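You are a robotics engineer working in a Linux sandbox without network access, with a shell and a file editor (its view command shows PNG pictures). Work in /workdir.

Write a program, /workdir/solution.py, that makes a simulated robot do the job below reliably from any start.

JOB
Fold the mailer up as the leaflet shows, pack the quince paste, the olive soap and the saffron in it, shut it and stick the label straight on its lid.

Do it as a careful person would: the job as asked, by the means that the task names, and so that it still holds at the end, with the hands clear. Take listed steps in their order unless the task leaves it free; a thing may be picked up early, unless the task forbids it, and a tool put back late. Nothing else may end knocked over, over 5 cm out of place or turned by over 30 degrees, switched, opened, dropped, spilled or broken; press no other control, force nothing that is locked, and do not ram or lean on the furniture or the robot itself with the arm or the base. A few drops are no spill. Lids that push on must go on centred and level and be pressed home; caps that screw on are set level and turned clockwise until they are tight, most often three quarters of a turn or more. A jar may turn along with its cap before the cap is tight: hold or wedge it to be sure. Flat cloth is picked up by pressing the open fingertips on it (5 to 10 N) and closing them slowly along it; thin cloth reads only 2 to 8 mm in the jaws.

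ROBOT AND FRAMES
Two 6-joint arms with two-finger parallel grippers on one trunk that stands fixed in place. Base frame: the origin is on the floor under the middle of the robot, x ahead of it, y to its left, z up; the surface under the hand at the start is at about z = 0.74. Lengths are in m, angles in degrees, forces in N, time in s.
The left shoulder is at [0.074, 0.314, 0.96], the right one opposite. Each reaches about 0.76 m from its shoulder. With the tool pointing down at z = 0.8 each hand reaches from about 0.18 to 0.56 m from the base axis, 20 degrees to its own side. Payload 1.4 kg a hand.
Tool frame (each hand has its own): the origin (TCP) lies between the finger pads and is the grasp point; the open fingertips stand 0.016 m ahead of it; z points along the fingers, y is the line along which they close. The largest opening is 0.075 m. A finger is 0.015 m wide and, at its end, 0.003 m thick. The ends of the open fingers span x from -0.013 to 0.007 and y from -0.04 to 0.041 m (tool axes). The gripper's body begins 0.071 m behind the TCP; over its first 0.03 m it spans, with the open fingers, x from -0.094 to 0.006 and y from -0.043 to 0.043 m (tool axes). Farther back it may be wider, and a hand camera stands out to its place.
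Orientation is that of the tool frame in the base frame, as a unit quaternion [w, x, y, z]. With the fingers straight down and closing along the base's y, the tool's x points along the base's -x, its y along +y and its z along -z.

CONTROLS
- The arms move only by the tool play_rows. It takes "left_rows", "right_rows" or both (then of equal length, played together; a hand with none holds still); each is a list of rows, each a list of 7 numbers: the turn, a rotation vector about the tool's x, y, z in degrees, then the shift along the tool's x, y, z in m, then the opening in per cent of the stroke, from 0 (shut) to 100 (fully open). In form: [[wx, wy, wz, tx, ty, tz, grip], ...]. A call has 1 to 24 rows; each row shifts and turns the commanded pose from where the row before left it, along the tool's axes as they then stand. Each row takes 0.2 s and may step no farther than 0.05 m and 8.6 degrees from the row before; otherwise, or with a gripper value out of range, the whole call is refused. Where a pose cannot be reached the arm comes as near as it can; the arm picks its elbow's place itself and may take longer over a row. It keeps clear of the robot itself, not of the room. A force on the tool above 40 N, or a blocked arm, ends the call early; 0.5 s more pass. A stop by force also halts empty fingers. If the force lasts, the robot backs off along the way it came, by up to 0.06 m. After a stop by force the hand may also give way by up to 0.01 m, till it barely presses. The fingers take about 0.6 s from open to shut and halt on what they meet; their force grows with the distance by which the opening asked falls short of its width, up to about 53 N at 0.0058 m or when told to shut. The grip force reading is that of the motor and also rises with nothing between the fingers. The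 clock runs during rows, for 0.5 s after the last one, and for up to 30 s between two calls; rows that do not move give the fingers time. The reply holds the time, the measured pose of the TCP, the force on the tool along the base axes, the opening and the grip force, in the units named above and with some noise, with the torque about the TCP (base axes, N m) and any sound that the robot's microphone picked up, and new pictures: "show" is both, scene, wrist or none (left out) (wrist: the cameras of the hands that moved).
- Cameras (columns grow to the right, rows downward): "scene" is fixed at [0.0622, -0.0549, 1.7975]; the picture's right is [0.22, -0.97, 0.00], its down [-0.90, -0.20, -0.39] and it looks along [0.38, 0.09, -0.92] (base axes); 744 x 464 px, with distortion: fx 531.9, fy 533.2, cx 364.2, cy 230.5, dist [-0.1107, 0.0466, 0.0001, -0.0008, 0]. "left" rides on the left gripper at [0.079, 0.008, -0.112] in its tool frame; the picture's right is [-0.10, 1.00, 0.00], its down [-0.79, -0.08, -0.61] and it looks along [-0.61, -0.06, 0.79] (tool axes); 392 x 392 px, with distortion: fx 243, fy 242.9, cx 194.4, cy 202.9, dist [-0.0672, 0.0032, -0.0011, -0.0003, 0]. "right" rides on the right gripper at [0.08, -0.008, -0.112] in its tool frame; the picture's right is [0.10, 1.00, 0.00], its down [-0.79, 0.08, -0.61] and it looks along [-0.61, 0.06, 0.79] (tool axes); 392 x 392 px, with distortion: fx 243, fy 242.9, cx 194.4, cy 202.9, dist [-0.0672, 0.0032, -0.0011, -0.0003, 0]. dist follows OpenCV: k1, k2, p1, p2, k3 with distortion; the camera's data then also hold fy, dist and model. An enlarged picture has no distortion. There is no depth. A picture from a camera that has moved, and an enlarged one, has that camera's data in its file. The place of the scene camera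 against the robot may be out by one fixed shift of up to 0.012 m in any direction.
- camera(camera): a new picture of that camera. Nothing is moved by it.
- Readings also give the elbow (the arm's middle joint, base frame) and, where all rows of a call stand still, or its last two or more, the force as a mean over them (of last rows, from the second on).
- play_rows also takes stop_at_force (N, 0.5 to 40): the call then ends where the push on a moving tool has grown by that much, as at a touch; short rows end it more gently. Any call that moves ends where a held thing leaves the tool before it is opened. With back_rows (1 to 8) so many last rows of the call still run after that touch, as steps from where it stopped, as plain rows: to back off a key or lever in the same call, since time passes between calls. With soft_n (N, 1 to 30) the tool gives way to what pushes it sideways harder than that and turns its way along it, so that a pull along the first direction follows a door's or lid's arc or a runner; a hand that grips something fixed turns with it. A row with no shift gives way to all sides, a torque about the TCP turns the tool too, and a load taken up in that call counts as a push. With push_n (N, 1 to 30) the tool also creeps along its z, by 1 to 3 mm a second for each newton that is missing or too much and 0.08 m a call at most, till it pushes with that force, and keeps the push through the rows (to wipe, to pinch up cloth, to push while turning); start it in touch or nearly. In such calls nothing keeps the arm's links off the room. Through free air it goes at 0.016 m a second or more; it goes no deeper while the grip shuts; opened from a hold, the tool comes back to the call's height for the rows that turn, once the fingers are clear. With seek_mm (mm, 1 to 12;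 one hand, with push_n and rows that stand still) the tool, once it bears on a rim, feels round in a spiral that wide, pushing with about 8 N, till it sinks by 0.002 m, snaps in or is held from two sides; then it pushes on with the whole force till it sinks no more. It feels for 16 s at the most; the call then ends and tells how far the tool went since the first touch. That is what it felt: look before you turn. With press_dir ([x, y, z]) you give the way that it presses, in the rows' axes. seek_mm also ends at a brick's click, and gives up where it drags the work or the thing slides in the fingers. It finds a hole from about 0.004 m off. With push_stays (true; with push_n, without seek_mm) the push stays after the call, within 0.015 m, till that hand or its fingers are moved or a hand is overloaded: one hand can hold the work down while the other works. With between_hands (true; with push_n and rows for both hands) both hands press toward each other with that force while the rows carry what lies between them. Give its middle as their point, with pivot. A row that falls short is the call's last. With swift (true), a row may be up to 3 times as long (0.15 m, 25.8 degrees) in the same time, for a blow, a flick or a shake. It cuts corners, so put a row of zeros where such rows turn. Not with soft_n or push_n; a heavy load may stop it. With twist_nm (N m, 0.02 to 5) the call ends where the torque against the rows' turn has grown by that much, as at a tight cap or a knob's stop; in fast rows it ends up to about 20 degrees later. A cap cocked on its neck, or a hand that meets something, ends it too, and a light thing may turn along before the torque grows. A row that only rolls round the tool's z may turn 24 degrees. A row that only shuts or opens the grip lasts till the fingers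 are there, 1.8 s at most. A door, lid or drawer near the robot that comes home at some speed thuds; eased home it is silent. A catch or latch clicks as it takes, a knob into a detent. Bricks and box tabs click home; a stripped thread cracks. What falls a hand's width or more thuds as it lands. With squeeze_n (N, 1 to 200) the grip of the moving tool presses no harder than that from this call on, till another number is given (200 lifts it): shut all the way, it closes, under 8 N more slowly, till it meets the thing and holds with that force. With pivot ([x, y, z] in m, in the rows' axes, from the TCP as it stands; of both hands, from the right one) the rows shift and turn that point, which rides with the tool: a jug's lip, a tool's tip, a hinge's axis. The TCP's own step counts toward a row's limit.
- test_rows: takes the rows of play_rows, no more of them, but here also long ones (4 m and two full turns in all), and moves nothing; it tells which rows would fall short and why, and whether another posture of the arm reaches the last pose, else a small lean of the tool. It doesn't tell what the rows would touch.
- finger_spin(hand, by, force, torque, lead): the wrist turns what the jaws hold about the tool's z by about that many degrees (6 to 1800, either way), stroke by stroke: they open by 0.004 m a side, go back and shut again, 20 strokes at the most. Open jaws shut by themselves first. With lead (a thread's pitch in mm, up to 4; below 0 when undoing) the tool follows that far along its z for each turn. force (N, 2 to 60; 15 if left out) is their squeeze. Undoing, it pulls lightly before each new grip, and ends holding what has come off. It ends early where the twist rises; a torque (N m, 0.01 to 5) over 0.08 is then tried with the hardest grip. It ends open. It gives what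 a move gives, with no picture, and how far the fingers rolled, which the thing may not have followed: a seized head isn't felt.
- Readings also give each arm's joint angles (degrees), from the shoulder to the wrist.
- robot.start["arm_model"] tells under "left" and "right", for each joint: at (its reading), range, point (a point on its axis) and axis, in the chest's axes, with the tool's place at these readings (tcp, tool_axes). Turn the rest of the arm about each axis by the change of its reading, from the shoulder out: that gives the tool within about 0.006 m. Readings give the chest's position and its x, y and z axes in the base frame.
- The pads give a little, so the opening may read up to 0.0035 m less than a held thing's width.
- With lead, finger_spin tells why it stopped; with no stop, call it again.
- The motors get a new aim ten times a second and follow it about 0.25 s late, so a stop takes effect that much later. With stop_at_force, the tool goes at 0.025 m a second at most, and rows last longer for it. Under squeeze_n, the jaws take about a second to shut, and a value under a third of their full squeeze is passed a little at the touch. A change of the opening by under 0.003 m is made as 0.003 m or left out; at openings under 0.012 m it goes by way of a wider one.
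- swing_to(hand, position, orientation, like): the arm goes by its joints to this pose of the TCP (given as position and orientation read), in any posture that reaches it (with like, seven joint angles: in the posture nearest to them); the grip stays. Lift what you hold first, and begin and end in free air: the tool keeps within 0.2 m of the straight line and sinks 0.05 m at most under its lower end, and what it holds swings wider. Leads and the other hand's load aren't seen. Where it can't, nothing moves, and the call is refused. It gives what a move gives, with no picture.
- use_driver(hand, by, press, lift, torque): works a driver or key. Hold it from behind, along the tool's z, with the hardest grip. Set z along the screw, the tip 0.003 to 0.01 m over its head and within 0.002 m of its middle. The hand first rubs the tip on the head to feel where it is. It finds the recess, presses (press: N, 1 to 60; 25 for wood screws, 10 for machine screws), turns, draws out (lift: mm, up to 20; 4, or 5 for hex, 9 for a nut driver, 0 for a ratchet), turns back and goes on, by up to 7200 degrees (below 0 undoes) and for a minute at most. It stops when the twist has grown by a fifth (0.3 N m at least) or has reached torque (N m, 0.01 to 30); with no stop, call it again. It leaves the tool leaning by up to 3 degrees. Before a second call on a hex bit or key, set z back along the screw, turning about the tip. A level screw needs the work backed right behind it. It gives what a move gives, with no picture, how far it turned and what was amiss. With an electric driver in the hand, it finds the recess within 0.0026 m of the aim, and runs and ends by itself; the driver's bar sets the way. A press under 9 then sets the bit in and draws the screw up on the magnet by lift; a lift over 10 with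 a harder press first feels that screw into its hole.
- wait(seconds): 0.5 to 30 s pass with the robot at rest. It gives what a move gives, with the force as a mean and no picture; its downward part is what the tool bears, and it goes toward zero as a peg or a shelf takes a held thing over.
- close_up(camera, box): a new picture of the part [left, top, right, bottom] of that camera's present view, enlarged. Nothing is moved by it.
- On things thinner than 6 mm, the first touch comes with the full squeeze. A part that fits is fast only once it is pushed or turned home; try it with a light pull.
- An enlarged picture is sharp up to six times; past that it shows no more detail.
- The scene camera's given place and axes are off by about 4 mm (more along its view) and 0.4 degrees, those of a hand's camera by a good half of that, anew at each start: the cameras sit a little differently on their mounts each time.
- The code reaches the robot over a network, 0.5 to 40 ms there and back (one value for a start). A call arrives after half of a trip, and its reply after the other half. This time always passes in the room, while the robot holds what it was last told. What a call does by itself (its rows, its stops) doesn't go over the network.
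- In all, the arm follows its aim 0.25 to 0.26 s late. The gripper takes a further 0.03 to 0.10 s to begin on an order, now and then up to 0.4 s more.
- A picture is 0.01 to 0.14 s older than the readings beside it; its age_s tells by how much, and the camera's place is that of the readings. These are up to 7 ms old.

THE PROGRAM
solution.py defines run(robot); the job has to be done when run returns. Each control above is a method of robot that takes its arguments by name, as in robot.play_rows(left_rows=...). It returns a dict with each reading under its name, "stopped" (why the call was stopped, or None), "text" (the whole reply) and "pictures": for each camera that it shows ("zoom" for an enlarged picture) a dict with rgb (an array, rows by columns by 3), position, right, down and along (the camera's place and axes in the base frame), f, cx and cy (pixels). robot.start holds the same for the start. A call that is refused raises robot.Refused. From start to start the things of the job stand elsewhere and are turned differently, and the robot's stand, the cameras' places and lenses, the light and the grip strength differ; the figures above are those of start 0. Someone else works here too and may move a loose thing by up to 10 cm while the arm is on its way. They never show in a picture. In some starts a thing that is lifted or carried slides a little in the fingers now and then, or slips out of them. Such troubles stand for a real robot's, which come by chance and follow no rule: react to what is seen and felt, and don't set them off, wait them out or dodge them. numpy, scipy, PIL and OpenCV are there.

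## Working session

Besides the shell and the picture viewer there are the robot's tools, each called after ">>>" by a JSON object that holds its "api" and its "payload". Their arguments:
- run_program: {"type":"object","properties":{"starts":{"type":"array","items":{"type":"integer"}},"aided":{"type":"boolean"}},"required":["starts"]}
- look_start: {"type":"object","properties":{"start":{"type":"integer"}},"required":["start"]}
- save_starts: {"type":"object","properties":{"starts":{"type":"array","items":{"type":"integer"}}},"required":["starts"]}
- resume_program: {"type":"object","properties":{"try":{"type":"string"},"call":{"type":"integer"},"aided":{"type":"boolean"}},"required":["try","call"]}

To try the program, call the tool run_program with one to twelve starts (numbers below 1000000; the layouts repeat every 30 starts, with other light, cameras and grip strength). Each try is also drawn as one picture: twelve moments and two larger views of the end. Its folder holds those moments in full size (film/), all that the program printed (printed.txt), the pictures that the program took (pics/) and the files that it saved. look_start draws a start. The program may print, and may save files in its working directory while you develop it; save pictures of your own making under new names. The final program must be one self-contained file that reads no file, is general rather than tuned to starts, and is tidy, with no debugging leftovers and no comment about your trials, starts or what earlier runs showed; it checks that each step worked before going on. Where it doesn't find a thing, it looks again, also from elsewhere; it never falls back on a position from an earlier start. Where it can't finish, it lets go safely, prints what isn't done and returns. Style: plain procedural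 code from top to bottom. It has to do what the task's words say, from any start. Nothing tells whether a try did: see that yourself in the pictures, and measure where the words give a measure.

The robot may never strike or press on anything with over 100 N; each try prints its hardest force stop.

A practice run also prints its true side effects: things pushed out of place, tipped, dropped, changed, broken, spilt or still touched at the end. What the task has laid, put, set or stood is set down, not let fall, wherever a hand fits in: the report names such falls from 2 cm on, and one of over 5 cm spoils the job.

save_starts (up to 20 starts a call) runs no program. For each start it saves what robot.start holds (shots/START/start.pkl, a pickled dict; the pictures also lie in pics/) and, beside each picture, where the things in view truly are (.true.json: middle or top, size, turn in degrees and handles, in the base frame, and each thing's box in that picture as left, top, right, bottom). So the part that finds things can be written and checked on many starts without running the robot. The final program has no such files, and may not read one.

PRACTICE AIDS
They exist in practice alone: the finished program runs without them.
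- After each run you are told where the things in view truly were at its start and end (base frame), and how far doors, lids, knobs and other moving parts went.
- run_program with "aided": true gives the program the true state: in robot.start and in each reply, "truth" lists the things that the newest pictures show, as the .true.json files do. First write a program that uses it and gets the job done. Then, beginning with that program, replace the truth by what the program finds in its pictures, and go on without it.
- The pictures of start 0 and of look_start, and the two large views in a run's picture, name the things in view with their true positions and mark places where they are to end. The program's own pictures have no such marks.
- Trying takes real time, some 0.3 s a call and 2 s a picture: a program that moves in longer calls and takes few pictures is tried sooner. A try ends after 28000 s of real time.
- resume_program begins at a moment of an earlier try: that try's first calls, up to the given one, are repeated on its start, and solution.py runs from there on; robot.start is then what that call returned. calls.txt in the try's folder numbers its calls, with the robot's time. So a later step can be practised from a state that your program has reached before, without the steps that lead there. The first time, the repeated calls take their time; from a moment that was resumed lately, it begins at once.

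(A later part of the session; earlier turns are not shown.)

```bash
cd /workdir; cut -c1-250 runs/116_start244/log.txt | tail -22; echo; cut -c1-230 runs/116_start243/log.txt | sed -n '/pack_cartons\|pack(/,$p' | head -50
```

```text
..pinch(left) @535-541 599s M(425,155,-96.7) t0 mine[-1.7,-3.3,-0.8] ba81 fr83 LBE-36 LFE-12 li-13 RBE79 RFE81 RI73 RO50 RT34 tu14
..carry((420,150,-98.0)) @541-543 603s M(424,149,-96.7) t0 mine[-1.4,-5.5,-1.1] ba81 fr88 LBE-30 LFE-12 li-13 RBE79 RFE84 RI73 RO50 RT34 tu14
.hand_over(left,(420,150,-98.0)) @528-543 603s M(424,149,-96.7) t0 mine[-1.4,-5.5,-1.1] ba81 fr88 LBE-30 LFE-12 li-13 RBE79 RFE84 RI73 RO50 RT34 tu14
.stand_back_wall_up(right) @543-549 610s M(424,148,-96.7) t0 mine[-2.4,-5.7,-1.1] ba90 fr88 LBE-30 LFE-12 li-13 RBE86 RFE84 RI73 RO47 RT33 tu14
.roll_side(right) @549-567 625s M(428,153,-94.7) t1 mine[2.8,-8.7,-3.1] ba92 fr90 LBE-30 LFE-12 li-13 RBE121 RFE112 RI127 RO79 RT-12 tu14
.latch_side(right) @567-674 TROUBLE the right side's tabs don't click M(427,156,-96.7) t0 mine[5.9,-7.2,-1.1] ba91 fr88 LBE-30 LFE-12 li-12 RBE87 RFE85 RI81 RO51 RT32 tu14
FAIL the right side's tabs don't click ['fold_right_side:1849', 'fold_side:1842', 'latch_side:1829'] @674
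PRINT Trouble: the right side's tabs don't click.
.withdraw() @675-691 754s M(427,156,-96.7) t0 mine[5.9,-7.2,-1.1] ba91 fr84 LBE-30 LFE-12 li-12 RBE87 RFE82 RI81 RO51 RT32 tu14
.see @698 lrs [5.9,-7.2,-1.1]->[-0.8,-3.3,-1.1] m0.01 *ba94/91 *li-18/-12 *fr84/84 *tu16/14 *LBE-28/-30 *RBE88/87 *LFE-15/-12 *RFE89/82 *RO49/51 *RT60/32 *RI56/81
..see @705 lrs [-0.8,-3.3,-1.1]->[-0.8,-1.9,-0.6] m0.00 RFE100/82 RT60/32 RI58/81
..pinch(left) @705-711 782s M(429,156,-96.7) t0 mine[-0.6,-3.9,-0.6] ba90 fr84 LBE-30 LFE-12 li-12 RBE87 RFE82 RI81 RO51 RT32 tu14
..carry((420,150,-98.0)) @711-713 785s M(424,150,-96.7) t0 mine[0.0,-5.7,-1.0] ba87 fr88 LBE-30 LFE-12 li-12 RBE87 RFE84 RI81 RO51 RT32 tu14
.hand_over(left,(420,150,-98.0)) @698-713 785s M(424,150,-96.7) t0 mine[0.0,-5.7,-1.0] ba87 fr88 LBE-30 LFE-12 li-12 RBE87 RFE84 RI81 RO51 RT32 tu14
.stand_back_wall_up(right) @713-719 791s M(424,150,-96.7) t0 mine[0.0,-5.7,-1.0] ba90 fr88 LBE-30 LFE-12 li-12 RBE86 RFE84 RI81 RO48 RT32 tu14
.roll_side(right) @719-737 806s M(426,151,-95.7) t2 mine[1.1,-7.3,-2.0] ba92 fr90 LBE-30 LFE-12 li-12 RBE123 RFE115 RI122 RO77 RT-6 tu14
.latch_side(right) @737-844 TROUBLE the right side's tabs don't click M(413,146,-96.7) t0 mine[-5.3,5.0,-1.0] ba90 fr90 LBE-31 LFE-12 li-12 RBE87 RFE87 RI85 RO51 RT32 tu14
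FAIL the right side's tabs don't click ['fold_right_side:1849', 'fold_side:1842', 'latch_side:1829'] @844
PRINT Trouble: the right side's tabs don't click.
.withdraw() @845-861 936s M(414,147,-96.7) t0 mine[-4.2,4.1,-1.0] ba90 fr84 LBE-31 LFE-12 li-12 RBE87 RFE82 RI85 RO51 RT32 tu14
TROUBLE gave up []
== end @866 939s real 1693s cpu 68s M(414,147,-96.7) t0 mine[-4.2,4.1,-1.0] ba90 fr84 LBE-31 LFE-12 li-12 RBE87 RFE82 RI85 RO51 RT32 tu14

== 9 pack_cartons @678 666s real 1090s cpu 67s
..see @691 lrs [-3.1,-4.6,0.1]->[-0.7,-2.2,-0.1] m0.00 
..pinch(right) @691-697 686s M(409,107,-86.2) t0 mine[-0.2,5.8,-0.1] ba89 fr90 LBE90 LFE90 LI98 LO90 LT82 li-12 RBE90 RFE90 RI98 RO90 RT81 tu14
..carry((400,120,-112.0)) @697-699 690s M(398,118,-112.2) t0 mine[2.6,0.5,-0.0] ba89 fr90 LBE90 LFE90 LI98 LO90 LT82 li-12 RBE90 RFE90 RI98 RO90 RT81 tu14
.hand_over(right,(400,120,-112.0)) @678-699 690s M(398,118,-112.2) t0 mine[2.6,0.5,-0.0] ba89 fr90 LBE90 LFE90 LI98 LO90 LT82 li-12 RBE90 RFE90 RI98 RO90 RT81 tu14
..find(olive soap) @707-709 698s (436,499,53.0) off[-0.9,-1.9,0.2]
..see @715 rs [-3.0,-1.6,-2.0]->[0.7,-1.2,-0.1] m0.00 
..pick(olive soap,left,0,28) @715-731 718s True (435,498,52.8) in box[-375.0,-98.2,163.0] z0.86 t1
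..stow(olive soap,left,0,28,(-0.032, -0.032, -0.032)) @731-753 738s True (413,136,-20.2) in box[-27.7,5.9,90.0] z0.752 t0
.pack(olive soap,(-0.032, -0.032, -0.032)) @707-753 738s M(398,112,-110.2) t0 mine[0.7,-1.2,-0.1] ba89 fr90 LBE90 LFE90 LI98 LO90 LT82 li-12 RBE90 RFE90 RI98 RO90 RT81 tu14
..find(quince paste) @753-761 741s (339,489,63.1) off[1.5,1.2,178.3]
..see @767 rs [0.7,-1.2,-0.1]->[0.4,-1.5,-0.2] m0.01 
..pick(quince paste,left,0,28) @767-787 769s False (338,491,-115.2) in box[-335.3,-186.9,-5.0] z0.749 t0
..find(quince paste) @789-797 775s (339,490,64.1) off[1.1,1.3,179.2]
..see @803 rs [0.4,-1.5,-0.2]->[0.6,-1.0,0.0] m0.00 
..pick(quince paste,left,0,28) @803-823 803s False (339,491,-115.2) in box[-335.6,-186.0,-5.0] z0.749 t0
..find(quince paste) @825-833 810s (339,490,63.1) off[1.4,0.2,178.3]
..see @839 rs [0.6,-1.0,0.0]->[0.1,-1.4,-0.1] m0.00 
..pick(quince paste,left,0,28) @839-859 837s False (339,491,-115.2) in box[-335.6,-186.0,-5.0] z0.749 t0
..find(quince paste) @861-869 844s (339,490,65.0) off[1.3,0.5,-179.8]
..see @875 rs [0.1,-1.4,-0.1]->[0.6,-1.1,-0.1] m0.00 
..pick(quince paste,left,0,28) @875-895 871s False (338,491,-114.2) in box[-335.3,-186.9,-4.0] z0.749 t0
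..find(quince paste) @897-905 878s (339,490,65.0) off[0.7,1.7,179.2]
..see @911 rs [0.6,-1.1,-0.1]->[0.4,-1.4,-0.1] m0.00 
..pick(quince paste,left,0,28) @911-931 906s False (339,491,-114.2) in box[-335.6,-186.0,-4.0] z0.749 t0
..find(quince paste) @933-941 912s (339,489,63.7) off[2.3,1.0,177.9]
..see @947 rs [0.4,-1.4,-0.1]->[0.5,-1.4,-0.0] m0.00 
..pick(quince paste,left,0,28) @947-967 940s False (339,491,-114.2) in box[-335.6,-186.0,-4.0] z0.749 t0
..find(quince paste) @969-977 947s (340,490,64.7) off[0.8,1.7,178.9]
..see @983 rs [0.5,-1.4,-0.0]->[0.4,-1.5,-0.1] m0.01 
..pick(quince paste,left,0,28) @983-1003 974s False (341,490,-115.2) in box[-335.4,-183.8,-5.0] z0.749 t0
.pack(quince paste,(0.026, 0.026, 0.006)) @753-1005 TROUBLE the quince paste could not be packed M(398,112,-110.2) t0 mine[0.4,-1.5,-0.1] ba89 fr90 LBE90 LFE90 LI98 LO90 LT82 li-12 RBE90 RFE90 RI98 RO90 RT81 tu14
FAIL the quince paste could not be packed ['pack_cartons:1871', 'pack:1389'] @1005
PRINT Trouble: the quince paste could not be packed.
.withdraw() @1006-1020 987s M(398,112,-110.2) t0 mine[0.4,-1.5,-0.1] ba89 fr90 LBE90 LFE90 LI98 LO90 LT82 li-12 RBE90 RFE90 RI98 RO90 RT81 tu14
.see @1027 lrs [0.4,-1.5,-0.1]->[0.9,-1.9,-0.4] m0.01 *li-12/-12 *tu13/14
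..see @1034 lrs [0.9,-1.9,-0.4]->[1.2,-1.6,-0.3] m0.01 
..pinch(right) @1034-1040 1011s M(394,114,-110.2) t0 mine[1.7,2.9,-0.3] ba90 fr90 LBE90 LFE90 LI98 LO90 LT82 li-12 RBE90 RFE90 RI98 RO90 RT81 tu14
..carry((400,120,-112.0)) @1040-1042 1015s M(398,119,-112.2) t0 mine[0.2,0.9,0.4] ba90 fr90 LBE90 LFE90 LI98 LO90 LT82 li-12 RBE90 RFE90 RI98 RO90 RT81 tu14
.hand_over(right,(400,120,-112.0)) @1027-1042 1015s M(398,119,-112.2) t0 mine[0.2,0.9,0.4] ba90 fr90 LBE90 LFE90 LI98 LO90 LT82 li-12 RBE90 RFE90 RI98 RO90 RT81 tu14
..find(quince paste) @1050-1058 1026s (342,489,62.8) off[1.1,1.3,178.0]
..see @1064 rs [-2.8,-2.3,-2.6]->[0.7,-1.0,-0.2] m0.00 
..pick(quince paste,left,0,28) @1064-1084 1055s False (341,490,-115.2) in box[-335.0,-178.8,-6.0] z0.749 t0
..find(quince paste) @1086-1094 1061s (341,487,63.1) off[2.8,1.5,178.3]
..see @1100 rs [0.7,-1.0,-0.2]->[0.6,-0.9,-0.1] m0.00 
..pick(quince paste,left,0,28) @1100-1120 1088s False (341,490,-115.2) in box[-335.0,-178.8,-6.0] z0.749 t0
..find(quince paste) @1122-1130 1095s (342,489,62.5) off[0.5,1.7,177.7]
..see @1136 rs [0.6,-0.9,-0.1]->[0.9,-0.4,-0.1] m0.00 
..pick(quince paste,left,0,28) @1136-1156 1123s False (341,490,-115.2) in box[-335.0,-178.8,-6.0] z0.749 t0
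..find(quince paste) @1158-1166 1130s (341,490,62.8) off[0.1,0.5,178.0]
```

```bash
cd /workdir; cat src/5_goods.py
```

```text
# ---------------------------------------------------------------- handling the cartons

PLATE = shift([0.057, 0, 0.845]), (0.2, 1.0, 0.05)


def hand_points(gap):
    camera = list(itertools.product((0.066, 0.104), (-0.022, 0.022), (-0.116, -0.152)))
    wrist = list(itertools.product((-0.075, -0.013), (-0.031, 0.031), (-0.16, -0.21)))
    return np.array(finger_points(gap) + camera + wrist)


def room_at(points, but):
    """How near these points come to any of the things but some."""
    return min((distance_to(*thing, points) for name, thing in S["things"].items() if name not in but), default=1.0)


def fits(hand, T, gap, but=(), stretch=False):
    """Whether the hand reaches T with ease, or at a stretch, and keeps clear of the robot and all things but some."""
    points = apply(T, hand_points(gap))
    if room_at(points, but) < 0.006:
        return False
    q, miss = best_joints(hand, T)
    low, high = limits(hand)
    return ((miss < 0.1 and min(*(q - low), *(high - q)) > 2 or stretch and miss < 0.5 and q[2] < 35)
            and distance_to(*PLATE, points - S[hand]["errors"][6:9]) > 0.015
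            and distance_to(*PLATE, chain(hand, q)[1][3:5]) > 0.065)


def carton_grip(bearing, lean):
    """The hand's pose in the frame of a carton's foot; it points along the bearing and leans back from it."""
    u, (c, s) = rot(UP, bearing) @ X, cos_sin(lean)
    return frame(tool_axes(s * u - c * UP, -u), 0.006 * s * u + (0.004 + 0.006 * s) * UP)


def width_of(name, bearing):
    return SIZES[name][1 - round(bearing / 90) % 2]


def can_grip(name, hand, C, bearing, lean, skew=0, stretch=False):
    T, gap = C @ carton_grip(bearing + skew, lean), min(width_of(name, bearing) + 0.022, STROKE)
    way = [raised(T, height) for height in (0.12, 0.06, 0)]
    return all(fits(hand, T, gap, [name], stretch) for T in way[::-1]) and allowed(hand, way, gap)


def packing_grip(name, C):
    """A grip (hand, bearing, lean) with which the carton at C goes into the mailer, or None."""
    hand, bearings, leans = ("right", (90, 270), (15, 10)) if name == "saffron" else ("left", (0, 180), (28, 22, 35))
    grips = [(hand, bearing, lean) for lean in leans for bearing in bearings]
    return next((grip for grip in grips if can_grip(name, hand, C, *grip[1:])), None)


def any_grip(name, C, stretch=False):
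    """Any grip (hand, bearing, lean, skew) on the carton at C, or None; the jaws turn it straight by the skew."""
    hand = "right" if name == "saffron" else "left"
    bearings = (0, 180) if name == "quince paste" else (0, 180, 90, 270)
    grips = [(hand, b, lean, skew) for skew in (0, 15, -15, 25, -25) for lean in (20, 5, 35, 45, 55) for b in bearings]
    return next((grip for grip in grips if can_grip(name, hand, C, *grip[1:], stretch)), None)


def standing(name):
    return S["things"][name][1] != SIZES[name]


def out_of_the_way(name, C):
    y = apply(C, corners(SIZES[name]))[:, 1]
    return y.max() < -0.14 if name == "saffron" else y.min() > 0.44


def waiting_place(name, hand, bearing, lean):
    """A free place beside the work where this grip can set the carton down, and from which it can be packed."""
    ys = (-0.21, -0.26, -0.31, -0.36, -0.41) if hand == "right" else (0.49, 0.52, 0.55)
    spots = sorted(itertools.product(np.arange(0.3, 0.56, 0.02), ys),
                   key=lambda p: max(p[0] - 0.38, 4 * (0.38 - p[0])) + abs(p[1]) + 0.1 * (p[1] > 0.53))
    for (x, y), turn in itertools.product(spots, (0, -30, 30, -60, 60)):
        out = np.array([x, y, 0]) - shoulder(hand)
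        C = level(x, y, np.degrees(np.arctan2(out[1], out[0])) + turn - bearing, TABLE)
        if (room_at(rim(C, SIZES[name]), [name]) > 0.03 and out_of_the_way(name, C)
                and can_grip(name, hand, C, bearing, lean) and packing_grip(name, C)):
            return C
    raise Trouble(f"there is no room for the {name}")


def strokes(name):
    """Where a fingertip may start and how far it moves to tip a standing carton over, or to draw a flat one away."""
    C, size = S["things"][name]
    if standing(name):
        ways = [(size[2] * u, (size[2] - 0.012) * UP - (size[1] / 2 + 0.02) * u, (0.6 * size[2] + 0.014) * u)
                for u in (C[:3, 1], -C[:3, 1])]
    else:
        bearings = (0, 45, -45, 90, -90, 135, -135, 180)[::1 if C[0, 3] < 0.45 else -1]
        moves = [far * rot(UP, bearing) @ X for far in (0.06, 0.1) for bearing in bearings]
        ways = [(move, size[2] * UP, move) for move in moves]
    for travel, spot, move in ways:
        goal = shift(travel) @ C
        if (min(C[0, 3], 0.36) < goal[0, 3] <= max(C[0, 3], 0.66) and room_at(rim(goal, SIZES[name]), [name]) > 0.01
                and (standing(name) or any_grip(name, goal))):
            yield C[:3, 3] + spot, move


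def shove(name):
    """Tips a standing carton over, or draws a flat one by its top to where it can be gripped; tells if it could."""
    hand = nearer_hand(S["things"][name][0])
    leans = (0, 0.4, 0.8, -0.5, -0.8, 1.1, 1.4)
    for (spot, move), lean, roll in itertools.product(strokes(name), leans, (0, 90, -90)):
        out = unit(spot * [1, 1, 0] - shoulder(hand))
        start = resting(frame(tool_axes(lean * out - UP, rot(UP, roll) @ -out), spot))
        end = shift(move) @ start
        above = shift(np.clip(0.5 - spot[0], -0.02, 0.04) * out + 0.08 * UP) @ start
        way = [above, raised(start, 0.012), start, end, raised(end, 0.07)]
        if all(fits(hand, T, 0.0, [name]) for T in way) and allowed(hand, way, 0.0):
            pressing = {} if standing(name) else dict(push_n=3, press_dir=[float(v) for v in -start[2, :3]])
            fly(hand, way[0], gap=0.0)
            go(hand, way[1:3], step=0.006, hold=1)
            go(hand, [start] * 6 + [end], step=0.006, hold=2, **pressing)
            go(hand, way[-1], step=0.02)
            settle(hand)
            fly(hand, parked(hand), hold=1)
            return True
    return False


def pick(name, hand, bearing, lean, skew=0):
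    """Takes the carton up, unless a last look from close by shows it elsewhere; tells whether the hand holds it."""
    C, G, width = S["things"][name][0], carton_grip(bearing + skew, lean), width_of(name, bearing)
    fly(hand, [raised(C @ G, 0.12), raised(C @ G, 0.06)], gap=min(width + 0.025, STROKE))
    pic = snapshot(hand)
    seen, size = fit_thing(name, pic, C, 0.7) or (C, SIZES[name] if stands_out(name, pic, C) else None)
    if size == SIZES[name] and np.all(np.less(apart(C, seen), (0.015, 12))):
        go(hand, [raised(seen @ G, 0.025), seen @ G], step=0.012, hold=6, feel=hand)
        for _ in range(3 if skew else 1):
            stay(hand, width - 0.004, squeeze_n=7, hold=5)
            if -0.003 < opening(hand) - width < 0.0015:
                S["load"], S["taken"] = hand, (seen @ G, width)
                go(hand, raised(seen @ G, 0.11), step=0.02)
                return True
            stay(hand, min(width + 0.02, STROKE), hold=1)
    go(hand, raised(C @ G, 0.12), step=0.025)
    fly(hand, parked(hand), hold=1)
    return False


def set_down(hand, way, width, feel=None):
    """Lowers the carton along the way and opens the jaws just wide enough to leave it."""
    go(hand, way, step=0.004, hold=1, feel=feel)
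    S["load"] = None
    stay(hand, width + 0.006, hold=1)


def put_back(hand):
    """Returns the carton in the hand to where it was taken from."""
    T, width = S["taken"]
    try:
        go(hand, raised(pose(hand), max(TABLE + 0.11 - pose(hand)[2, 3], 0)), step=0.02)
        fly(hand, raised(T, 0.11))
        set_down(hand, T, width)
    except Trouble as trouble:
        print(f"The carton can't be put back: {trouble}.")


def after_slip(hand):
    S["load"] = None
    T = aimed(hand)
    go(hand, raised(T, max(TABLE + 0.11 - T[2, 3], 0)), step=0.025)
    fly(hand, parked(hand), hold=1)


def set_aside(name):
    """Moves a carton towards where it can wait and be packed from; tells whether a hand could get at it."""
    C, size = S["things"][name]
    grip = None if standing(name) else any_grip(name, C) or any_grip(name, C, stretch=True)
    if grip is None:
        return shove(name)
    hand, bearing, lean, _ = grip
    goal = waiting_place(name, hand, bearing, lean)
    T = goal @ carton_grip(bearing, lean)
    try:
        if pick(name, *grip):
            fly(hand, raised(T, 0.11))
            go(hand, raised(T, 0.015), step=0.02)
            set_down(hand, T, width_of(name, bearing))
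            S["things"][name] = goal, size
            go(hand, raised(T, 0.1), step=0.025)
            fly(hand, parked(hand), hold=1)
    except Slip:
        after_slip(hand)
    return True


def clear_table():
    """Finds the cartons and the feeder, and moves those cartons that lie in the way of the folding."""
    find("label")
    for _ in range(12):
        astray = [name for name in CARTONS if not out_of_the_way(name, find(name)) or standing(name)]
        if not astray:
            return
        require(any(set_aside(name) for name in astray), f"no hand gets at the {astray[0]}")
    raise Trouble("the cartons stay in the way")


def inside(name):
    """Whether the carton lies within the mailer's walls."""
    x, y, _ = apply(np.linalg.inv(S["M"]), S["things"][name][0][:3, 3])
    return abs(x) < 0.075 and abs(y) < 0.045


def stow(name, hand, bearing, lean, xs):
    """Brings the carton in over the front wall at the first x, lowers it at the second and slides it to the last."""
    def place(x, height):
        turn, y = (90, 0.004) if hand == "left" else (180, 0.0)
        return S["M"] @ level(x, y, turn - bearing, CARD / 2 + height)

    def spot(x, height, y=0.0):
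        return shifted(place(x, height) @ carton_grip(bearing, lean), y * Y)
    entry, low, end = xs
    before = shifted(spot(entry, 0.095, -0.051), SIGN[hand] * 0.03 * X)
    aside = shifted(before, SIGN[hand] * 0.16 * X)
    fly(hand, aside)
    go(hand, [before, spot(entry, 0.085, -0.006), spot(entry, 0.04, -0.006), spot(low, 0.024)], step=0.02)
    set_down(hand, [spot(low, 0.002), *[spot(end, 0.002)] * 2, spot(end, 0.0)], width_of(name, bearing), hand)
    go(hand, spot(end, 0.075), step=0.025)
    seen = fit_thing(name, snapshot(hand), place(end, 0.0), 0.3)
    go(hand, [before, aside], step=0.025)
    park()
    S["things"][name] = seen or (place(end, 0.0), SIZES[name])
    return seen


def pack(name, xs):
    """Puts a carton into the mailer, its long side from front to back."""
    for _ in range(7):
        grip = packing_grip(name, find(name))
        if inside(name):
            return
        if grip is None or standing(name):
            require(set_aside(name), f"no hand gets at the {name}")
            continue
        fly(OTHER[grip[0]], standby(OTHER[grip[0]]), hold=1)
        see()
        try:
            if pick(name, *grip) and stow(name, *grip, xs) and inside(name):
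                return
        except Slip:
            after_slip(grip[0])
        park()
    raise Trouble(f"the {name} could not be packed")
```

```bash
cd /workdir; /tmp/g 116_start243 767 790 "" 260; grep -n "quince" runs/116_start243/log.txt | head -8 | cut -c1-200; ls runs/116_start243/pics | sed -n '60,90p' | tr '\n' ' '
```

```text
769 pick:1269 |l p[-336,-185,65] e[1,0,-1] F[0,1,2] g72 |M(398,112,-110.2) t0 ba89 fr90 LBE90 LFE90 LI98 LO90 LT82 li-12 RBE90 RFE90 RI98 RO90 RT81 tu14
773 pick:1273 |l p[-334,-189,28] e[1,0,-2] F[1,-1,2] g72 |M(398,112,-110.2) t0 ba89 fr90 LBE90 LFE90 LI98 LO90 LT82 li-12 RBE90 RFE90 RI98 RO90 RT81 tu14
775 pick:1273 |l p[-335,-189,6] e[1,0,0] F[2,-3,6] g72 |M(398,112,-110.2) t0 ba89 fr90 LBE90 LFE90 LI98 LO90 LT82 li-12 RBE90 RFE90 RI98 RO90 RT81 tu14
777 pick:1273 |l p[-335,-189,6] e[0,0,0] F[1,-1,4] g72 |M(398,112,-110.2) t0 ba89 fr90 LBE90 LFE90 LI98 LO90 LT82 li-12 RBE90 RFE90 RI98 RO90 RT81 tu14
779 pick:1273 |l p[-335,-189,6] e[0,0,0] F[2,-1,5] g72 |M(398,112,-110.2) t0 ba89 fr90 LBE90 LFE90 LI98 LO90 LT82 li-12 RBE90 RFE90 RI98 RO90 RT81 tu14
781 stay:483 |l p[-337,-190,6] e[-1,-1,1] F[1,-2,7] g52/8 |M(398,112,-110.2) t0 ba89 fr90 LBE90 LFE90 LI98 LO90 LT82 li-12 RBE90 RFE90 RI98 RO90 RT81 tu14
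783 stay:483 |l p[-336,-199,7] e[-1,-10,2] F[1,-3,5] g68 |M(398,112,-110.2) t0 ba89 fr90 LBE90 LFE90 LI98 LO90 LT82 li-12 RBE90 RFE90 RI98 RO90 RT81 tu14
785 pick:1281 |l p[-335,-184,126] e[1,1,1] F[1,0,-2] g68 |M(398,112,-110.2) t0 ba89 fr90 LBE90 LFE90 LI98 LO90 LT82 li-12 RBE90 RFE90 RI98 RO90 RT81 tu14
787 pick:1282 |l p[-283,-295,228] e[1,-2,0] F[2,0,-2] g68 |M(398,112,-110.2) t0 ba89 fr90 LBE90 LFE90 LI98 LO90 LT82 li-12 RBE90 RFE90 RI98 RO90 RT81 tu14
789 park:533 |l p[-283,-295,228] e[1,-2,0] F[0,1,0] g75 |r p[618,37,238] e[1,-4,9] F[-1,0,-1] g75 |M(398,112,-110.2) t0 ba89 fr90 LBE90 LFE90 LI98 LO90 LT82 li-12 RBE90 RFE90 RI98 RO90 RT81 tu14
7:.find(quince paste) @40-42 43s (640,279,-2.5) off[-0.9,2.3,178.7]
9:.pick(quince paste,left,0,35,0) @47-63 60s True (636,279,178.8) in box[-164.2,225.9,-93.0] z0.85 t1
11:.find(quince paste) @71-73 65s (534,404,22.7) off[0.0,2.1,178.9]
13:.pick(quince paste,left,0,20,0) @78-94 80s True (531,405,-156.2) in box[-292.8,124.3,-68.0] z0.857 t1
15:.find(quince paste) @108-116 93s (338,489,64.7) off[2.3,1.4,179.9]
79:..find(quince paste) @753-761 741s (339,489,63.1) off[1.5,1.2,178.3]
81:..pick(quince paste,left,0,28) @767-787 769s False (338,491,-115.2) in box[-335.3,-186.9,-5.0] z0.749 t0
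82:..find(quince paste) @789-797 775s (339,490,64.1) off[1.1,1.3,179.2]
086_zoom.png 094_left.json 094_left.png 1001_right.json 1001_right.png 1002_zoom.json 1002_zoom.png 1006_left.json 1006_left.png 1025_zoom.json 1025_zoom.png 1026_zoom.json 1026_zoom.png 1030_left.json 1030_left.png 1037_right.json 1037_right.png 1038_zoom.json 1038_zoom.png 1042_left.json 1042_left.png 1062_zoom.json 1062_zoom.png 1080_left.json 1080_left.png 1082_right.json 1082_right.png 1083_zoom.json 1083_zoom.png 1087_left.json 1087_left.png 
```

```bash
cd /workdir; cut -c1-210 runs/116_start244/log.txt | sed -n '/^== 7/,$p' | head -32
```

```text
== 7 fold_right_side @273 329s real 413s cpu 27s
..see @286 lrs [-3.6,-8.5,-0.4]->[1.8,-2.7,-0.9] m0.00 
..pinch(left) @286-292 349s M(428,144,-97.7) t0 mine[1.0,-3.8,-0.9] ba87 fr84 LBE-36 LFE-12 li-12 RBE-36 RFE-12 tu14
..carry((420,150,-98.0)) @292-294 353s M(423,151,-97.7) t0 mine[2.2,-5.8,-0.6] ba87 fr88 LBE-36 LFE-12 li-12 RBE-36 RFE-12 tu14
.hand_over(left,(420,150,-98.0)) @273-294 353s M(423,151,-97.7) t0 mine[2.2,-5.8,-0.6] ba87 fr88 LBE-36 LFE-12 li-12 RBE-36 RFE-12 tu14
.see @297 rs [2.2,-5.8,-0.6]->[4.5,-2.9,-0.7] m0.01 *RBE-35/-36 *RFE-12/-12
.push_ear(right,back) @297-330 382s M(423,151,-97.7) t0 mine[4.5,-2.9,-0.7] ba80 fr88 LBE-36 LFE-12 li-12 RBE74 RFE-12 tu14
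.see @333 rs [4.0,-2.7,-0.6]->[3.6,-1.8,-0.2] m0.01 *RBE88/74
.push_ear(right,front) @333-364 409s M(423,151,-97.7) t0 mine[3.6,-1.8,-0.2] ba80 fr88 LBE-36 LFE-12 li-12 RBE74 RFE79 tu14
.see @367 rs [3.4,-1.0,-0.1]->[3.3,-2.0,-0.0] m0.01 RBE89/74 *RFE78/79
.stand_back_wall_up(right) @367-373 421s M(423,151,-97.7) t0 mine[3.3,-2.0,-0.0] ba90 fr88 LBE-36 LFE-12 li-12 RBE74 RFE79 tu14
.roll_side(right) @373-401 442s M(422,156,-96.7) t0 mine[3.9,-0.6,-0.6] ba81 fr88 LBE-36 LFE-12 LI2 li-12 RBE89 RFE89 RI92 RO88 RT62 tu14
.latch_side(right) @401-504 TROUBLE the right side's tabs don't click M(423,155,-96.7) t0 mine[3.0,-1.8,-0.6] ba81 fr88 LBE-36 LFE-12 li-13 RBE79 RFE85 RI73 RO51 RT34 tu14
FAIL the right side's tabs don't click ['fold_right_side:1849', 'fold_side:1842', 'latch_side:1829'] @504
PRINT Trouble: the right side's tabs don't click.
.withdraw() @505-521 571s M(423,155,-96.7) t0 mine[3.0,-1.8,-0.6] ba81 fr84 LBE-36 LFE-12 li-13 RBE79 RFE82 RI73 RO51 RT34 tu14
.see @528 lrs [3.0,-1.8,-0.6]->[-1.3,-2.0,-1.1] m0.00 *ba81/81 *li-13/-13 *fr84/84 *tu16/14 *LBE-35/-36 *RBE89/79 *LFE-13/-12 *RFE78/82 *RO49/50 *RT47/34 *RI64/73
..see @535 lrs [-1.3,-2.0,-1.1]->[-2.0,-1.3,-0.8] m0.00 RBE87/79 RFE76/82 RT46/34
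..pinch(left) @535-541 599s M(425,155,-96.7) t0 mine[-1.7,-3.3,-0.8] ba81 fr83 LBE-36 LFE-12 li-13 RBE79 RFE81 RI73 RO50 RT34 tu14
..carry((420,150,-98.0)) @541-543 603s M(424,149,-96.7) t0 mine[-1.4,-5.5,-1.1] ba81 fr88 LBE-30 LFE-12 li-13 RBE79 RFE84 RI73 RO50 RT34 tu14
.hand_over(left,(420,150,-98.0)) @528-543 603s M(424,149,-96.7) t0 mine[-1.4,-5.5,-1.1] ba81 fr88 LBE-30 LFE-12 li-13 RBE79 RFE84 RI73 RO50 RT34 tu14
.stand_back_wall_up(right) @543-549 610s M(424,148,-96.7) t0 mine[-2.4,-5.7,-1.1] ba90 fr88 LBE-30 LFE-12 li-13 RBE86 RFE84 RI73 RO47 RT33 tu14
.roll_side(right) @549-567 625s M(428,153,-94.7) t1 mine[2.8,-8.7,-3.1] ba92 fr90 LBE-30 LFE-12 li-13 RBE121 RFE112 RI127 RO79 RT-12 tu14
.latch_side(right) @567-674 TROUBLE the right side's tabs don't click M(427,156,-96.7) t0 mine[5.9,-7.2,-1.1] ba91 fr88 LBE-30 LFE-12 li-12 RBE87 RFE85 RI81 RO51 RT32 tu14
FAIL the right side's tabs don't click ['fold_right_side:1849', 'fold_side:1842', 'latch_side:1829'] @674
PRINT Trouble: the right side's tabs don't click.
.withdraw() @675-691 754s M(427,156,-96.7) t0 mine[5.9,-7.2,-1.1] ba91 fr84 LBE-30 LFE-12 li-12 RBE87 RFE82 RI81 RO51 RT32 tu14
.see @698 lrs [5.9,-7.2,-1.1]->[-0.8,-3.3,-1.1] m0.01 *ba94/91 *li-18/-12 *fr84/84 *tu16/14 *LBE-28/-30 *RBE88/87 *LFE-15/-12 *RFE89/82 *RO49/51 *RT60/32 *RI56/81
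..see @705 lrs [-0.8,-3.3,-1.1]->[-0.8,-1.9,-0.6] m0.00 RFE100/82 RT60/32 RI58/81
..pinch(left) @705-711 782s M(429,156,-96.7) t0 mine[-0.6,-3.9,-0.6] ba90 fr84 LBE-30 LFE-12 li-12 RBE87 RFE82 RI81 RO51 RT32 tu14
..carry((420,150,-98.0)) @711-713 785s M(424,150,-96.7) t0 mine[0.0,-5.7,-1.0] ba87 fr88 LBE-30 LFE-12 li-12 RBE87 RFE84 RI81 RO51 RT32 tu14
.hand_over(left,(420,150,-98.0)) @698-713 785s M(424,150,-96.7) t0 mine[0.0,-5.7,-1.0] ba87 fr88 LBE-30 LFE-12 li-12 RBE87 RFE84 RI81 RO51 RT32 tu14
```

```bash
cd /workdir; grep -n "^SIZES" -A3 src/*.py; awk '$3 ~ /stay:483/ || $2 ~ /stay:483/' runs/116_start243/calls_log.txt | sed -E 's/ \|M.*//' | cut -c1-120 | grep "/" | head -30; sed -n '/^def stay/,/^def /p' src/2_motion.py
```

```text
src/1_geometry.py:126:SIZES = {"olive soap": (0.06, 0.04, 0.018), "quince paste": (0.075, 0.048, 0.018), "saffron": (0.052, 0.036, 0.017),
src/1_geometry.py-127-         "label": (0.056, 0.084, 0.0002), "feeder": (0.12, 0.118, 0.076)}
src/1_geometry.py-128-CARTONS = ("olive soap", "quince paste", "saffron")
src/1_geometry.py-129-
61 58s stay:483 |l p[-166,232,5] e[-2,-2,-1] F[0,0,1] g47/11
92 79s stay:483 |l p[-294,129,4] e[0,-1,-1] F[0,-1,2] g47/7
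493 505s stay:483 |l p[-57,-58,35] e[-1,1,-1] F[-1,-2,13] g2/59
654 647s stay:483 |r p[50,-46,36] e[2,1,0] F[0,-1,15] g2/59
666 654s stay:483 |r p[50,-46,37] e[2,1,1] F[-1,1,15] g2/59
729 717s stay:483 |l p[-379,-101,5] e[1,-1,0] F[0,0,3] g40/10
781 764s stay:483 |l p[-337,-190,6] e[-1,-1,1] F[1,-2,7] g52/8
817 798s stay:483 |l p[-336,-188,6] e[-1,1,0] F[2,-2,6] g54/7
853 832s stay:483 |l p[-337,-188,6] e[-1,1,1] F[1,-2,6] g54/7
889 866s stay:483 |l p[-337,-190,6] e[-1,-1,1] F[2,-2,8] g52/7
925 900s stay:483 |l p[-337,-188,6] e[-1,0,1] F[1,-1,6] g54/6
961 935s stay:483 |l p[-338,-187,6] e[-1,1,1] F[1,-1,6] g57/7
997 969s stay:483 |l p[-337,-188,6] e[-1,0,1] F[2,-1,5] g57/5
1078 1049s stay:483 |l p[-336,-182,6] e[0,0,0] F[3,-2,6] g61/7
1114 1084s stay:483 |l p[-336,-182,6] e[0,0,0] F[2,-2,5] g61/6
1150 1117s stay:483 |l p[-337,-182,6] e[-1,0,0] F[1,-1,6] g61/6
1186 1152s stay:483 |l p[-335,-182,6] e[0,0,1] F[0,-1,6] g58/5
1222 1186s stay:483 |l p[-336,-181,6] e[0,1,1] F[2,0,7] g61/6
1258 1222s stay:483 |l p[-336,-182,6] e[0,-1,0] F[2,-1,8] g58/10
1294 1256s stay:483 |l p[-336,-183,5] e[0,-2,0] F[2,-2,6] g58/6
1375 1336s stay:483 |l p[-332,-186,6] e[0,0,0] F[1,-2,7] g61/6
1411 1370s stay:483 |l p[-331,-187,6] e[-1,0,0] F[1,-1,6] g61/5
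1447 1404s stay:483 |l p[-331,-187,6] e[0,-1,1] F[2,-2,6] g60/5
1483 1438s stay:483 |l p[-332,-186,6] e[-1,0,0] F[0,-2,6] g61/6
1519 1471s stay:483 |l p[-333,-187,6] e[-1,-1,0] F[1,-1,6] g61/5
1555 1505s stay:483 |l p[-332,-187,6] e[0,-1,0] F[1,-2,5] g60/5
1591 1540s stay:483 |l p[-332,-187,6] e[0,1,0] F[1,-1,5] g61/4
def stay(hand, gap, **options):
    """Sets the jaws while the arm keeps its place and its push."""
    drive({hand: [(S[hand]["aim"], S[hand]["push"], gap)]}, **options)


def pause(seconds):
```

```bash
cd /workdir; /tmp/g 116_start244 297 440 's/LBE-?[0-9]+ LFE-?[0-9]+ //; s/li-1[0-9] //; s/ tu14//; s/M\(//' 200 | grep -v "fly\|swing" | cut -c1-200
```

```text
299 push_ear:1732 |r p[110,102,69] e[0,-1,0] F[4,-7,2] g0/34 |423,151,-97.7) t0 ba87 fr88 RBE-36 RFE-12
301 push_ear:1733 |r p[74,104,17] e[1,-1,0] F[5,-7,2] g0/34 |423,151,-97.7) t0 ba87 fr88 RBE-36 RFE-12
303 push_ear:1734 |r p[87,97,11] e[2,-4,-6] F[-3,4,-2] g0/34 |423,151,-97.7) t0 ba87 fr88 RBE-28 RFE-12
305 push_ear:1734 |r p[107,89,19] e[-1,0,2] F[-4,6,-4] g0/34 |423,151,-97.7) t0 ba87 fr88 RBE-20 RFE-12
307 push_ear:1734 |r p[121,69,18] e[-1,-3,1] F[-3,4,-2] g0/34 |423,151,-97.7) t0 ba87 fr88 RBE2 RFE-12
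309 push_ear:1734 |r p[126,50,15] e[1,-4,-2] F[-1,3,-2] g0/34 |423,151,-97.7) t0 ba87 fr88 RBE22 RFE-12
311 push_ear:1734 |r p[121,41,19] e[-1,-1,2] F[0,3,-5] g0/34 |423,151,-97.7) t0 ba87 fr88 RBE36 RFE-12
313 push_ear:1734 |r p[116,33,20] e[-2,1,3] F[-2,5,-4] g0/34 |423,151,-97.7) t0 ba87 fr88 RBE48 RFE-12
315 push_ear:1734 |r p[105,26,21] e[-3,3,4] F[1,2,-1] g0/34 |423,151,-97.7) t0 ba87 fr88 RBE67 RFE-12
317 push_ear:1734 |r p[89,24,25] e[-6,4,8] F[4,-1,-1] g0/34 |423,151,-97.7) t0 ba84 fr88 RBE91 RFE-12
319 push_ear:1734 |r p[81,25,20] e[0,5,3] F[3,-1,1] g0/34 |423,151,-97.7) t0 ba84 fr88 RBE104 RFE-12
321 push_ear:1734 |r p[72,31,19] e[3,5,2] F[4,-2,2] g0/33 |423,151,-97.7) t0 ba84 fr88 RBE119 RFE-12
323 push_ear:1734 |r p[70,38,13] e[9,4,-4] F[5,-2,3] g0/34 |423,151,-97.7) t0 ba80 fr88 RBE130 RFE-12
326 push_ear:1736 |r p[111,27,18] e[-1,0,1] F[2,-4,3] g0/34 |423,151,-97.7) t0 ba80 fr88 RBE74 RFE-12
328 push_ear:1737 |r p[148,-2,56] e[0,1,2] F[-3,2,-5] g0/34 |423,151,-97.7) t0 ba80 fr88 RBE74 RFE-12
330 push_ear:1738 |r p[243,-34,171] e[1,0,1] F[-1,0,-2] g0/34 |423,151,-97.7) t0 ba80 fr88 RBE74 RFE-12
335 push_ear:1732 |r p[126,-90,98] e[-3,4,5] F[2,-1,3] g0/34 |423,151,-97.7) t0 ba80 fr88 RBE74 RFE-12
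337 push_ear:1733 |r p[102,-91,32] e[1,-1,-1] F[3,-2,1] g0/34 |423,151,-97.7) t0 ba80 fr88 RBE74 RFE-12
339 push_ear:1734 |r p[112,-85,33] e[2,-1,-1] F[-3,1,0] g0/34 |423,151,-97.7) t0 ba80 fr88 RBE74 RFE-12
341 push_ear:1734 |r p[119,-74,34] e[-1,3,1] F[-3,1,-2] g0/34 |423,151,-97.7) t0 ba80 fr88 RBE74 RFE-12
343 push_ear:1734 |r p[124,-61,34] e[-2,3,1] F[6,-5,2] g0/34 |423,151,-97.7) t0 ba80 fr88 RBE74 RFE4
345 push_ear:1734 |r p[123,-48,35] e[-4,0,2] F[3,-4,1] g0/34 |423,151,-97.7) t0 ba80 fr88 RBE74 RFE24
347 push_ear:1734 |r p[114,-34,36] e[-6,-1,4] F[3,-2,-1] g0/34 |423,151,-97.7) t0 ba80 fr88 RBE74 RFE48
349 push_ear:1734 |r p[104,-25,36] e[-4,-3,3] F[5,-5,3] g0/35 |423,151,-97.7) t0 ba80 fr88 RBE74 RFE68
351 push_ear:1734 |r p[94,-21,33] e[-1,-3,0] F[6,-3,2] g0/34 |423,151,-97.7) t0 ba80 fr88 RBE74 RFE85
353 push_ear:1734 |r p[84,-21,29] e[4,-2,-4] F[4,-1,2] g0/34 |423,151,-97.7) t0 ba80 fr88 RBE74 RFE100
355 push_ear:1734 |r p[73,-28,28] e[6,-2,-5] F[5,-3,1] g0/34 |423,151,-97.7) t0 ba80 fr88 RBE74 RFE123
357 push_ear:1734 |r p[67,-34,29] e[5,-3,-4] F[3,1,2] g0/34 |423,151,-97.7) t0 ba80 fr88 RBE74 RFE140
360 push_ear:1736 |r p[114,-26,32] e[2,-1,-1] F[-3,3,-2] g0/34 |423,151,-97.7) t0 ba80 fr88 RBE74 RFE79
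362 push_ear:1737 |r p[146,-32,83] e[0,-1,1] F[-3,3,-1] g0/34 |423,151,-97.7) t0 ba80 fr88 RBE74 RFE79
364 push_ear:1738 |r p[243,-37,171] e[1,0,1] F[-2,3,0] g0/34 |423,151,-97.7) t0 ba80 fr88 RBE74 RFE79
369 stand_back_wall_up:1753 |r p[164,135,110] e[2,-1,-1] F[3,-6,2] g0/34 |423,151,-97.7) t0 ba80 fr88 RBE74 RFE79
371 stand_back_wall_up:1754 |r p[129,78,117] e[2,0,-3] F[-3,4,-1] g0/34 |423,151,-97.7) t0 ba90 fr88 RBE74 RFE79
373 stand_back_wall_up:1755 |r p[162,135,110] e[0,-1,-1] F[-3,6,-2] g0/34 |423,151,-97.7) t0 ba90 fr88 RBE74 RFE79
375 roll_side:1783 |r p[241,-23,45] e[1,-1,-1] F[-1,4,-1] g0/34 |423,151,-97.7) t0 ba90 fr88 RBE74 RFE79
377 roll_side:1792 |l p[-66,-57,46] e[3,1,2] F[4,-2,8] g2/50 |422,153,-98.7) t13 ba90 fr88 LI2 LO9 LT2 RBE74 RFE79
379 roll_side:1794 |r p[200,-15,40] e[2,0,-2] F[3,-2,2] g0/34 |422,153,-98.7) t13 ba90 fr88 LI2 LO9 LT2 RBE74 RFE79
381 roll_side:1795 |l p[-61,-58,34] e[-4,-1,-2] F[-7,3,10] g2/49 |r p[187,-7,58] e[0,1,3] F[2,-1,-1] g0/34 |422,156,-96.7) t0 ba86 fr89 LI2 RBE74 RFE79 RI11 RO23 RT12
383 roll_side:1800 |l p[-57,-58,33] e[0,-1,-3] F[-3,2,13] g2/50 |r p[180,-6,65] e[1,2,3] F[3,-1,-1] g0/34 |422,156,-96.7) t0 ba86 fr88 LI2 RBE74 RFE79 RI14 RO26 RT17
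385 roll_side:1800 |l p[-58,-58,34] e[0,0,-2] F[-2,3,12] g2/50 |r p[167,-7,71] e[0,1,-1] F[1,3,-3] g0/34 |422,156,-96.7) t0 ba86 fr88 LI2 RBE76 RFE82 RI10 RO36 RT14
387 roll_side:1800 |l p[-58,-57,34] e[-1,0,-2] F[-3,3,12] g2/50 |r p[154,-8,83] e[-1,0,0] F[1,1,-2] g0/34 |422,156,-96.7) t0 ba86 fr88 LI2 RBE78 RFE84 RI8 RO47 RT11
389 roll_side:1800 |l p[-58,-57,34] e[-1,0,-2] F[-3,3,11] g2/50 |r p[142,-8,92] e[0,0,0] F[1,0,-2] g0/34 |422,156,-96.7) t0 ba86 fr88 LI2 RBE80 RFE86 RI7 RO55 RT11
391 roll_side:1800 |l p[-58,-57,34] e[-1,0,-2] F[-3,3,12] g2/50 |r p[130,-5,87] e[-2,-1,1] F[4,-3,0] g45 |422,156,-96.7) t0 ba86 fr88 LI2 RBE85 RFE88 RI6 RO71 RT10
393 roll_side:1800 |l p[-57,-58,33] e[0,-1,-3] F[-3,2,12] g2/50 |r p[121,-6,79] e[0,-3,-1] F[2,-2,0] g70 |422,156,-96.7) t0 ba86 fr88 LI2 RBE87 RFE89 RI6 RO81 RT10
395 roll_side:1800 |l p[-57,-58,33] e[0,-1,-3] F[-3,3,10] g2/50 |r p[106,-6,79] e[0,-3,-1] F[6,-3,2] g75 |422,156,-96.7) t0 ba86 fr88 LI2 RBE90 RFE90 RI6 RO90 RT9
397 roll_side:1800 |l p[-57,-58,33] e[0,-1,-3] F[-3,3,11] g2/50 |r p[92,-1,74] e[0,2,1] F[6,-2,0] g75 |422,156,-96.7) t0 ba86 fr88 LI2 RBE90 RFE90 RI13 RO90 RT22
399 roll_side:1800 |l p[-58,-58,33] e[-1,0,-3] F[-2,4,12] g2/50 |r p[82,-2,62] e[1,1,0] F[4,-3,3] g75 |422,156,-96.7) t0 ba86 fr88 LI2 RBE90 RFE90 RI13 RO90 RT44
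401 roll_side:1801 |r p[76,-11,26] e[-3,-3,-1] F[0,1,1] g35 |422,156,-96.7) t0 ba81 fr88 LI2 RBE89 RFE89 RI92 RO88 RT62
403 latch_side:1817 |l p[-58,-57,34] e[0,0,-2] F[-2,1,15] g2/50 |r p[70,-9,13] e[-6,-1,-1] F[3,0,1] g35 |422,156,-96.7) t0 ba81 fr88 LI2 RBE89 RFE89 RI95 RO89 RT60
406 latch_side:1825 |r p[75,-7,13] e[-4,1,-2] F[-5,1,-2] g30 |423,156,-96.7) t0 ba81 fr88 LI2 RBE89 RFE89 RI101 RO89 RT60
408 latch_side:1825 |r p[77,-7,12] e[-4,1,-3] F[2,-1,-2] g26 |423,156,-96.7) t0 ba81 fr88 LI2 RBE89 RFE89 RI104 RO89 RT60
410 latch_side:1825 |r p[78,-6,13] e[-4,2,-2] F[-5,0,-2] g23 |423,156,-96.7) t0 ba81 fr88 LI2 RBE89 RFE89 RI107 RO89 RT60
412 latch_side:1825 |r p[80,-6,14] e[-4,2,-1] F[-5,1,-2] g20 |423,156,-96.7) t0 ba81 fr88 LI2 RBE89 RFE90 RI109 RO90 RT60
414 latch_side:1825 |r p[81,-6,14] e[-5,2,-1] F[-3,1,-2] g18 |423,156,-96.7) t0 ba81 fr88 LI2 RBE90 RFE90 RI112 RO90 RT60
416 latch_side:1825 |r p[83,-7,13] e[-4,1,-2] F[3,-2,-2] g14 |423,156,-96.7) t0 ba81 fr88 LI2 RBE90 RFE90 RI115 RO90 RT60
418 latch_side:1825 |r p[85,-7,14] e[-5,1,-3] F[-8,2,-1] g8/50 |423,156,-96.7) t0 ba81 fr88 LI2 RBE90 RFE90 RI119 RO90 RT61
420 latch_side:1825 |r p[83,-6,31] e[-5,2,-3] F[-6,3,-2] g15 |423,156,-96.7) t0 ba81 fr88 LI2 RBE90 RFE90 RI118 RO90 RT55
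422 latch_side:1825 |r p[83,-7,23] e[-6,1,5] F[-1,0,6] g10/4 |423,156,-96.7) t0 ba81 fr88 LI2 RBE90 RFE90 RI119 RO90 RT60
424 latch_side:1825 |r p[85,-6,24] e[-5,2,7] F[0,-1,0] g9/50 |423,156,-96.7) t0 ba81 fr88 LI2 RBE90 RFE90 RI119 RO90 RT60
426 latch_side:1825 |r p[83,-5,34] e[-5,3,0] F[-2,1,-3] g14 |423,156,-96.7) t0 ba81 fr88 LI2 RBE90 RFE90 RI118 RO90 RT55
428 latch_side:1825 |r p[84,-7,24] e[-6,1,6] F[5,-1,6] g11/6 |423,156,-96.7) t0 ba81 fr88 LI2 RBE90 RFE90 RI119 RO90 RT60
430 latch_side:1825 |r p[85,-5,24] e[-5,3,7] F[-6,1,0] g8/50 |423,156,-96.7) t0 ba81 fr88 LI2 RBE90 RFE90 RI120 RO90 RT59
432 latch_side:1825 |r p[83,-6,34] e[-5,2,0] F[-1,1,-3] g14 |423,156,-96.7) t0 ba81 fr88 LI2 RBE90 RFE90 RI117 RO90 RT54
434 latch_side:1825 |r p[83,-8,20] e[-6,0,2] F[-2,0,5] g10/2 |423,156,-96.7) t0 ba81 fr88 LI2 RBE90 RFE90 RI120 RO90 RT59
436 latch_side:1825 |r p[85,-7,21] e[-5,1,4] F[-1,-1,-2] g9/50 |423,156,-96.7) t0 ba81 fr88 LI2 RBE90 RFE90 RI120 RO90 RT60
438 latch_side:1825 |r p[83,-7,32] e[-5,1,-2] F[-2,1,-2] g14 |423,156,-96.7) t0 ba81 fr88 LI2 RBE90 RFE90 RI119 RO90 RT54
440 latch_side:1825 |r p[84,-6,28] e[-5,2,10] F[6,-4,8] g12/6 |423,156,-96.7) t0 ba81 fr88 LI2 RBE90 RFE90 RI119 RO90 RT60
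```

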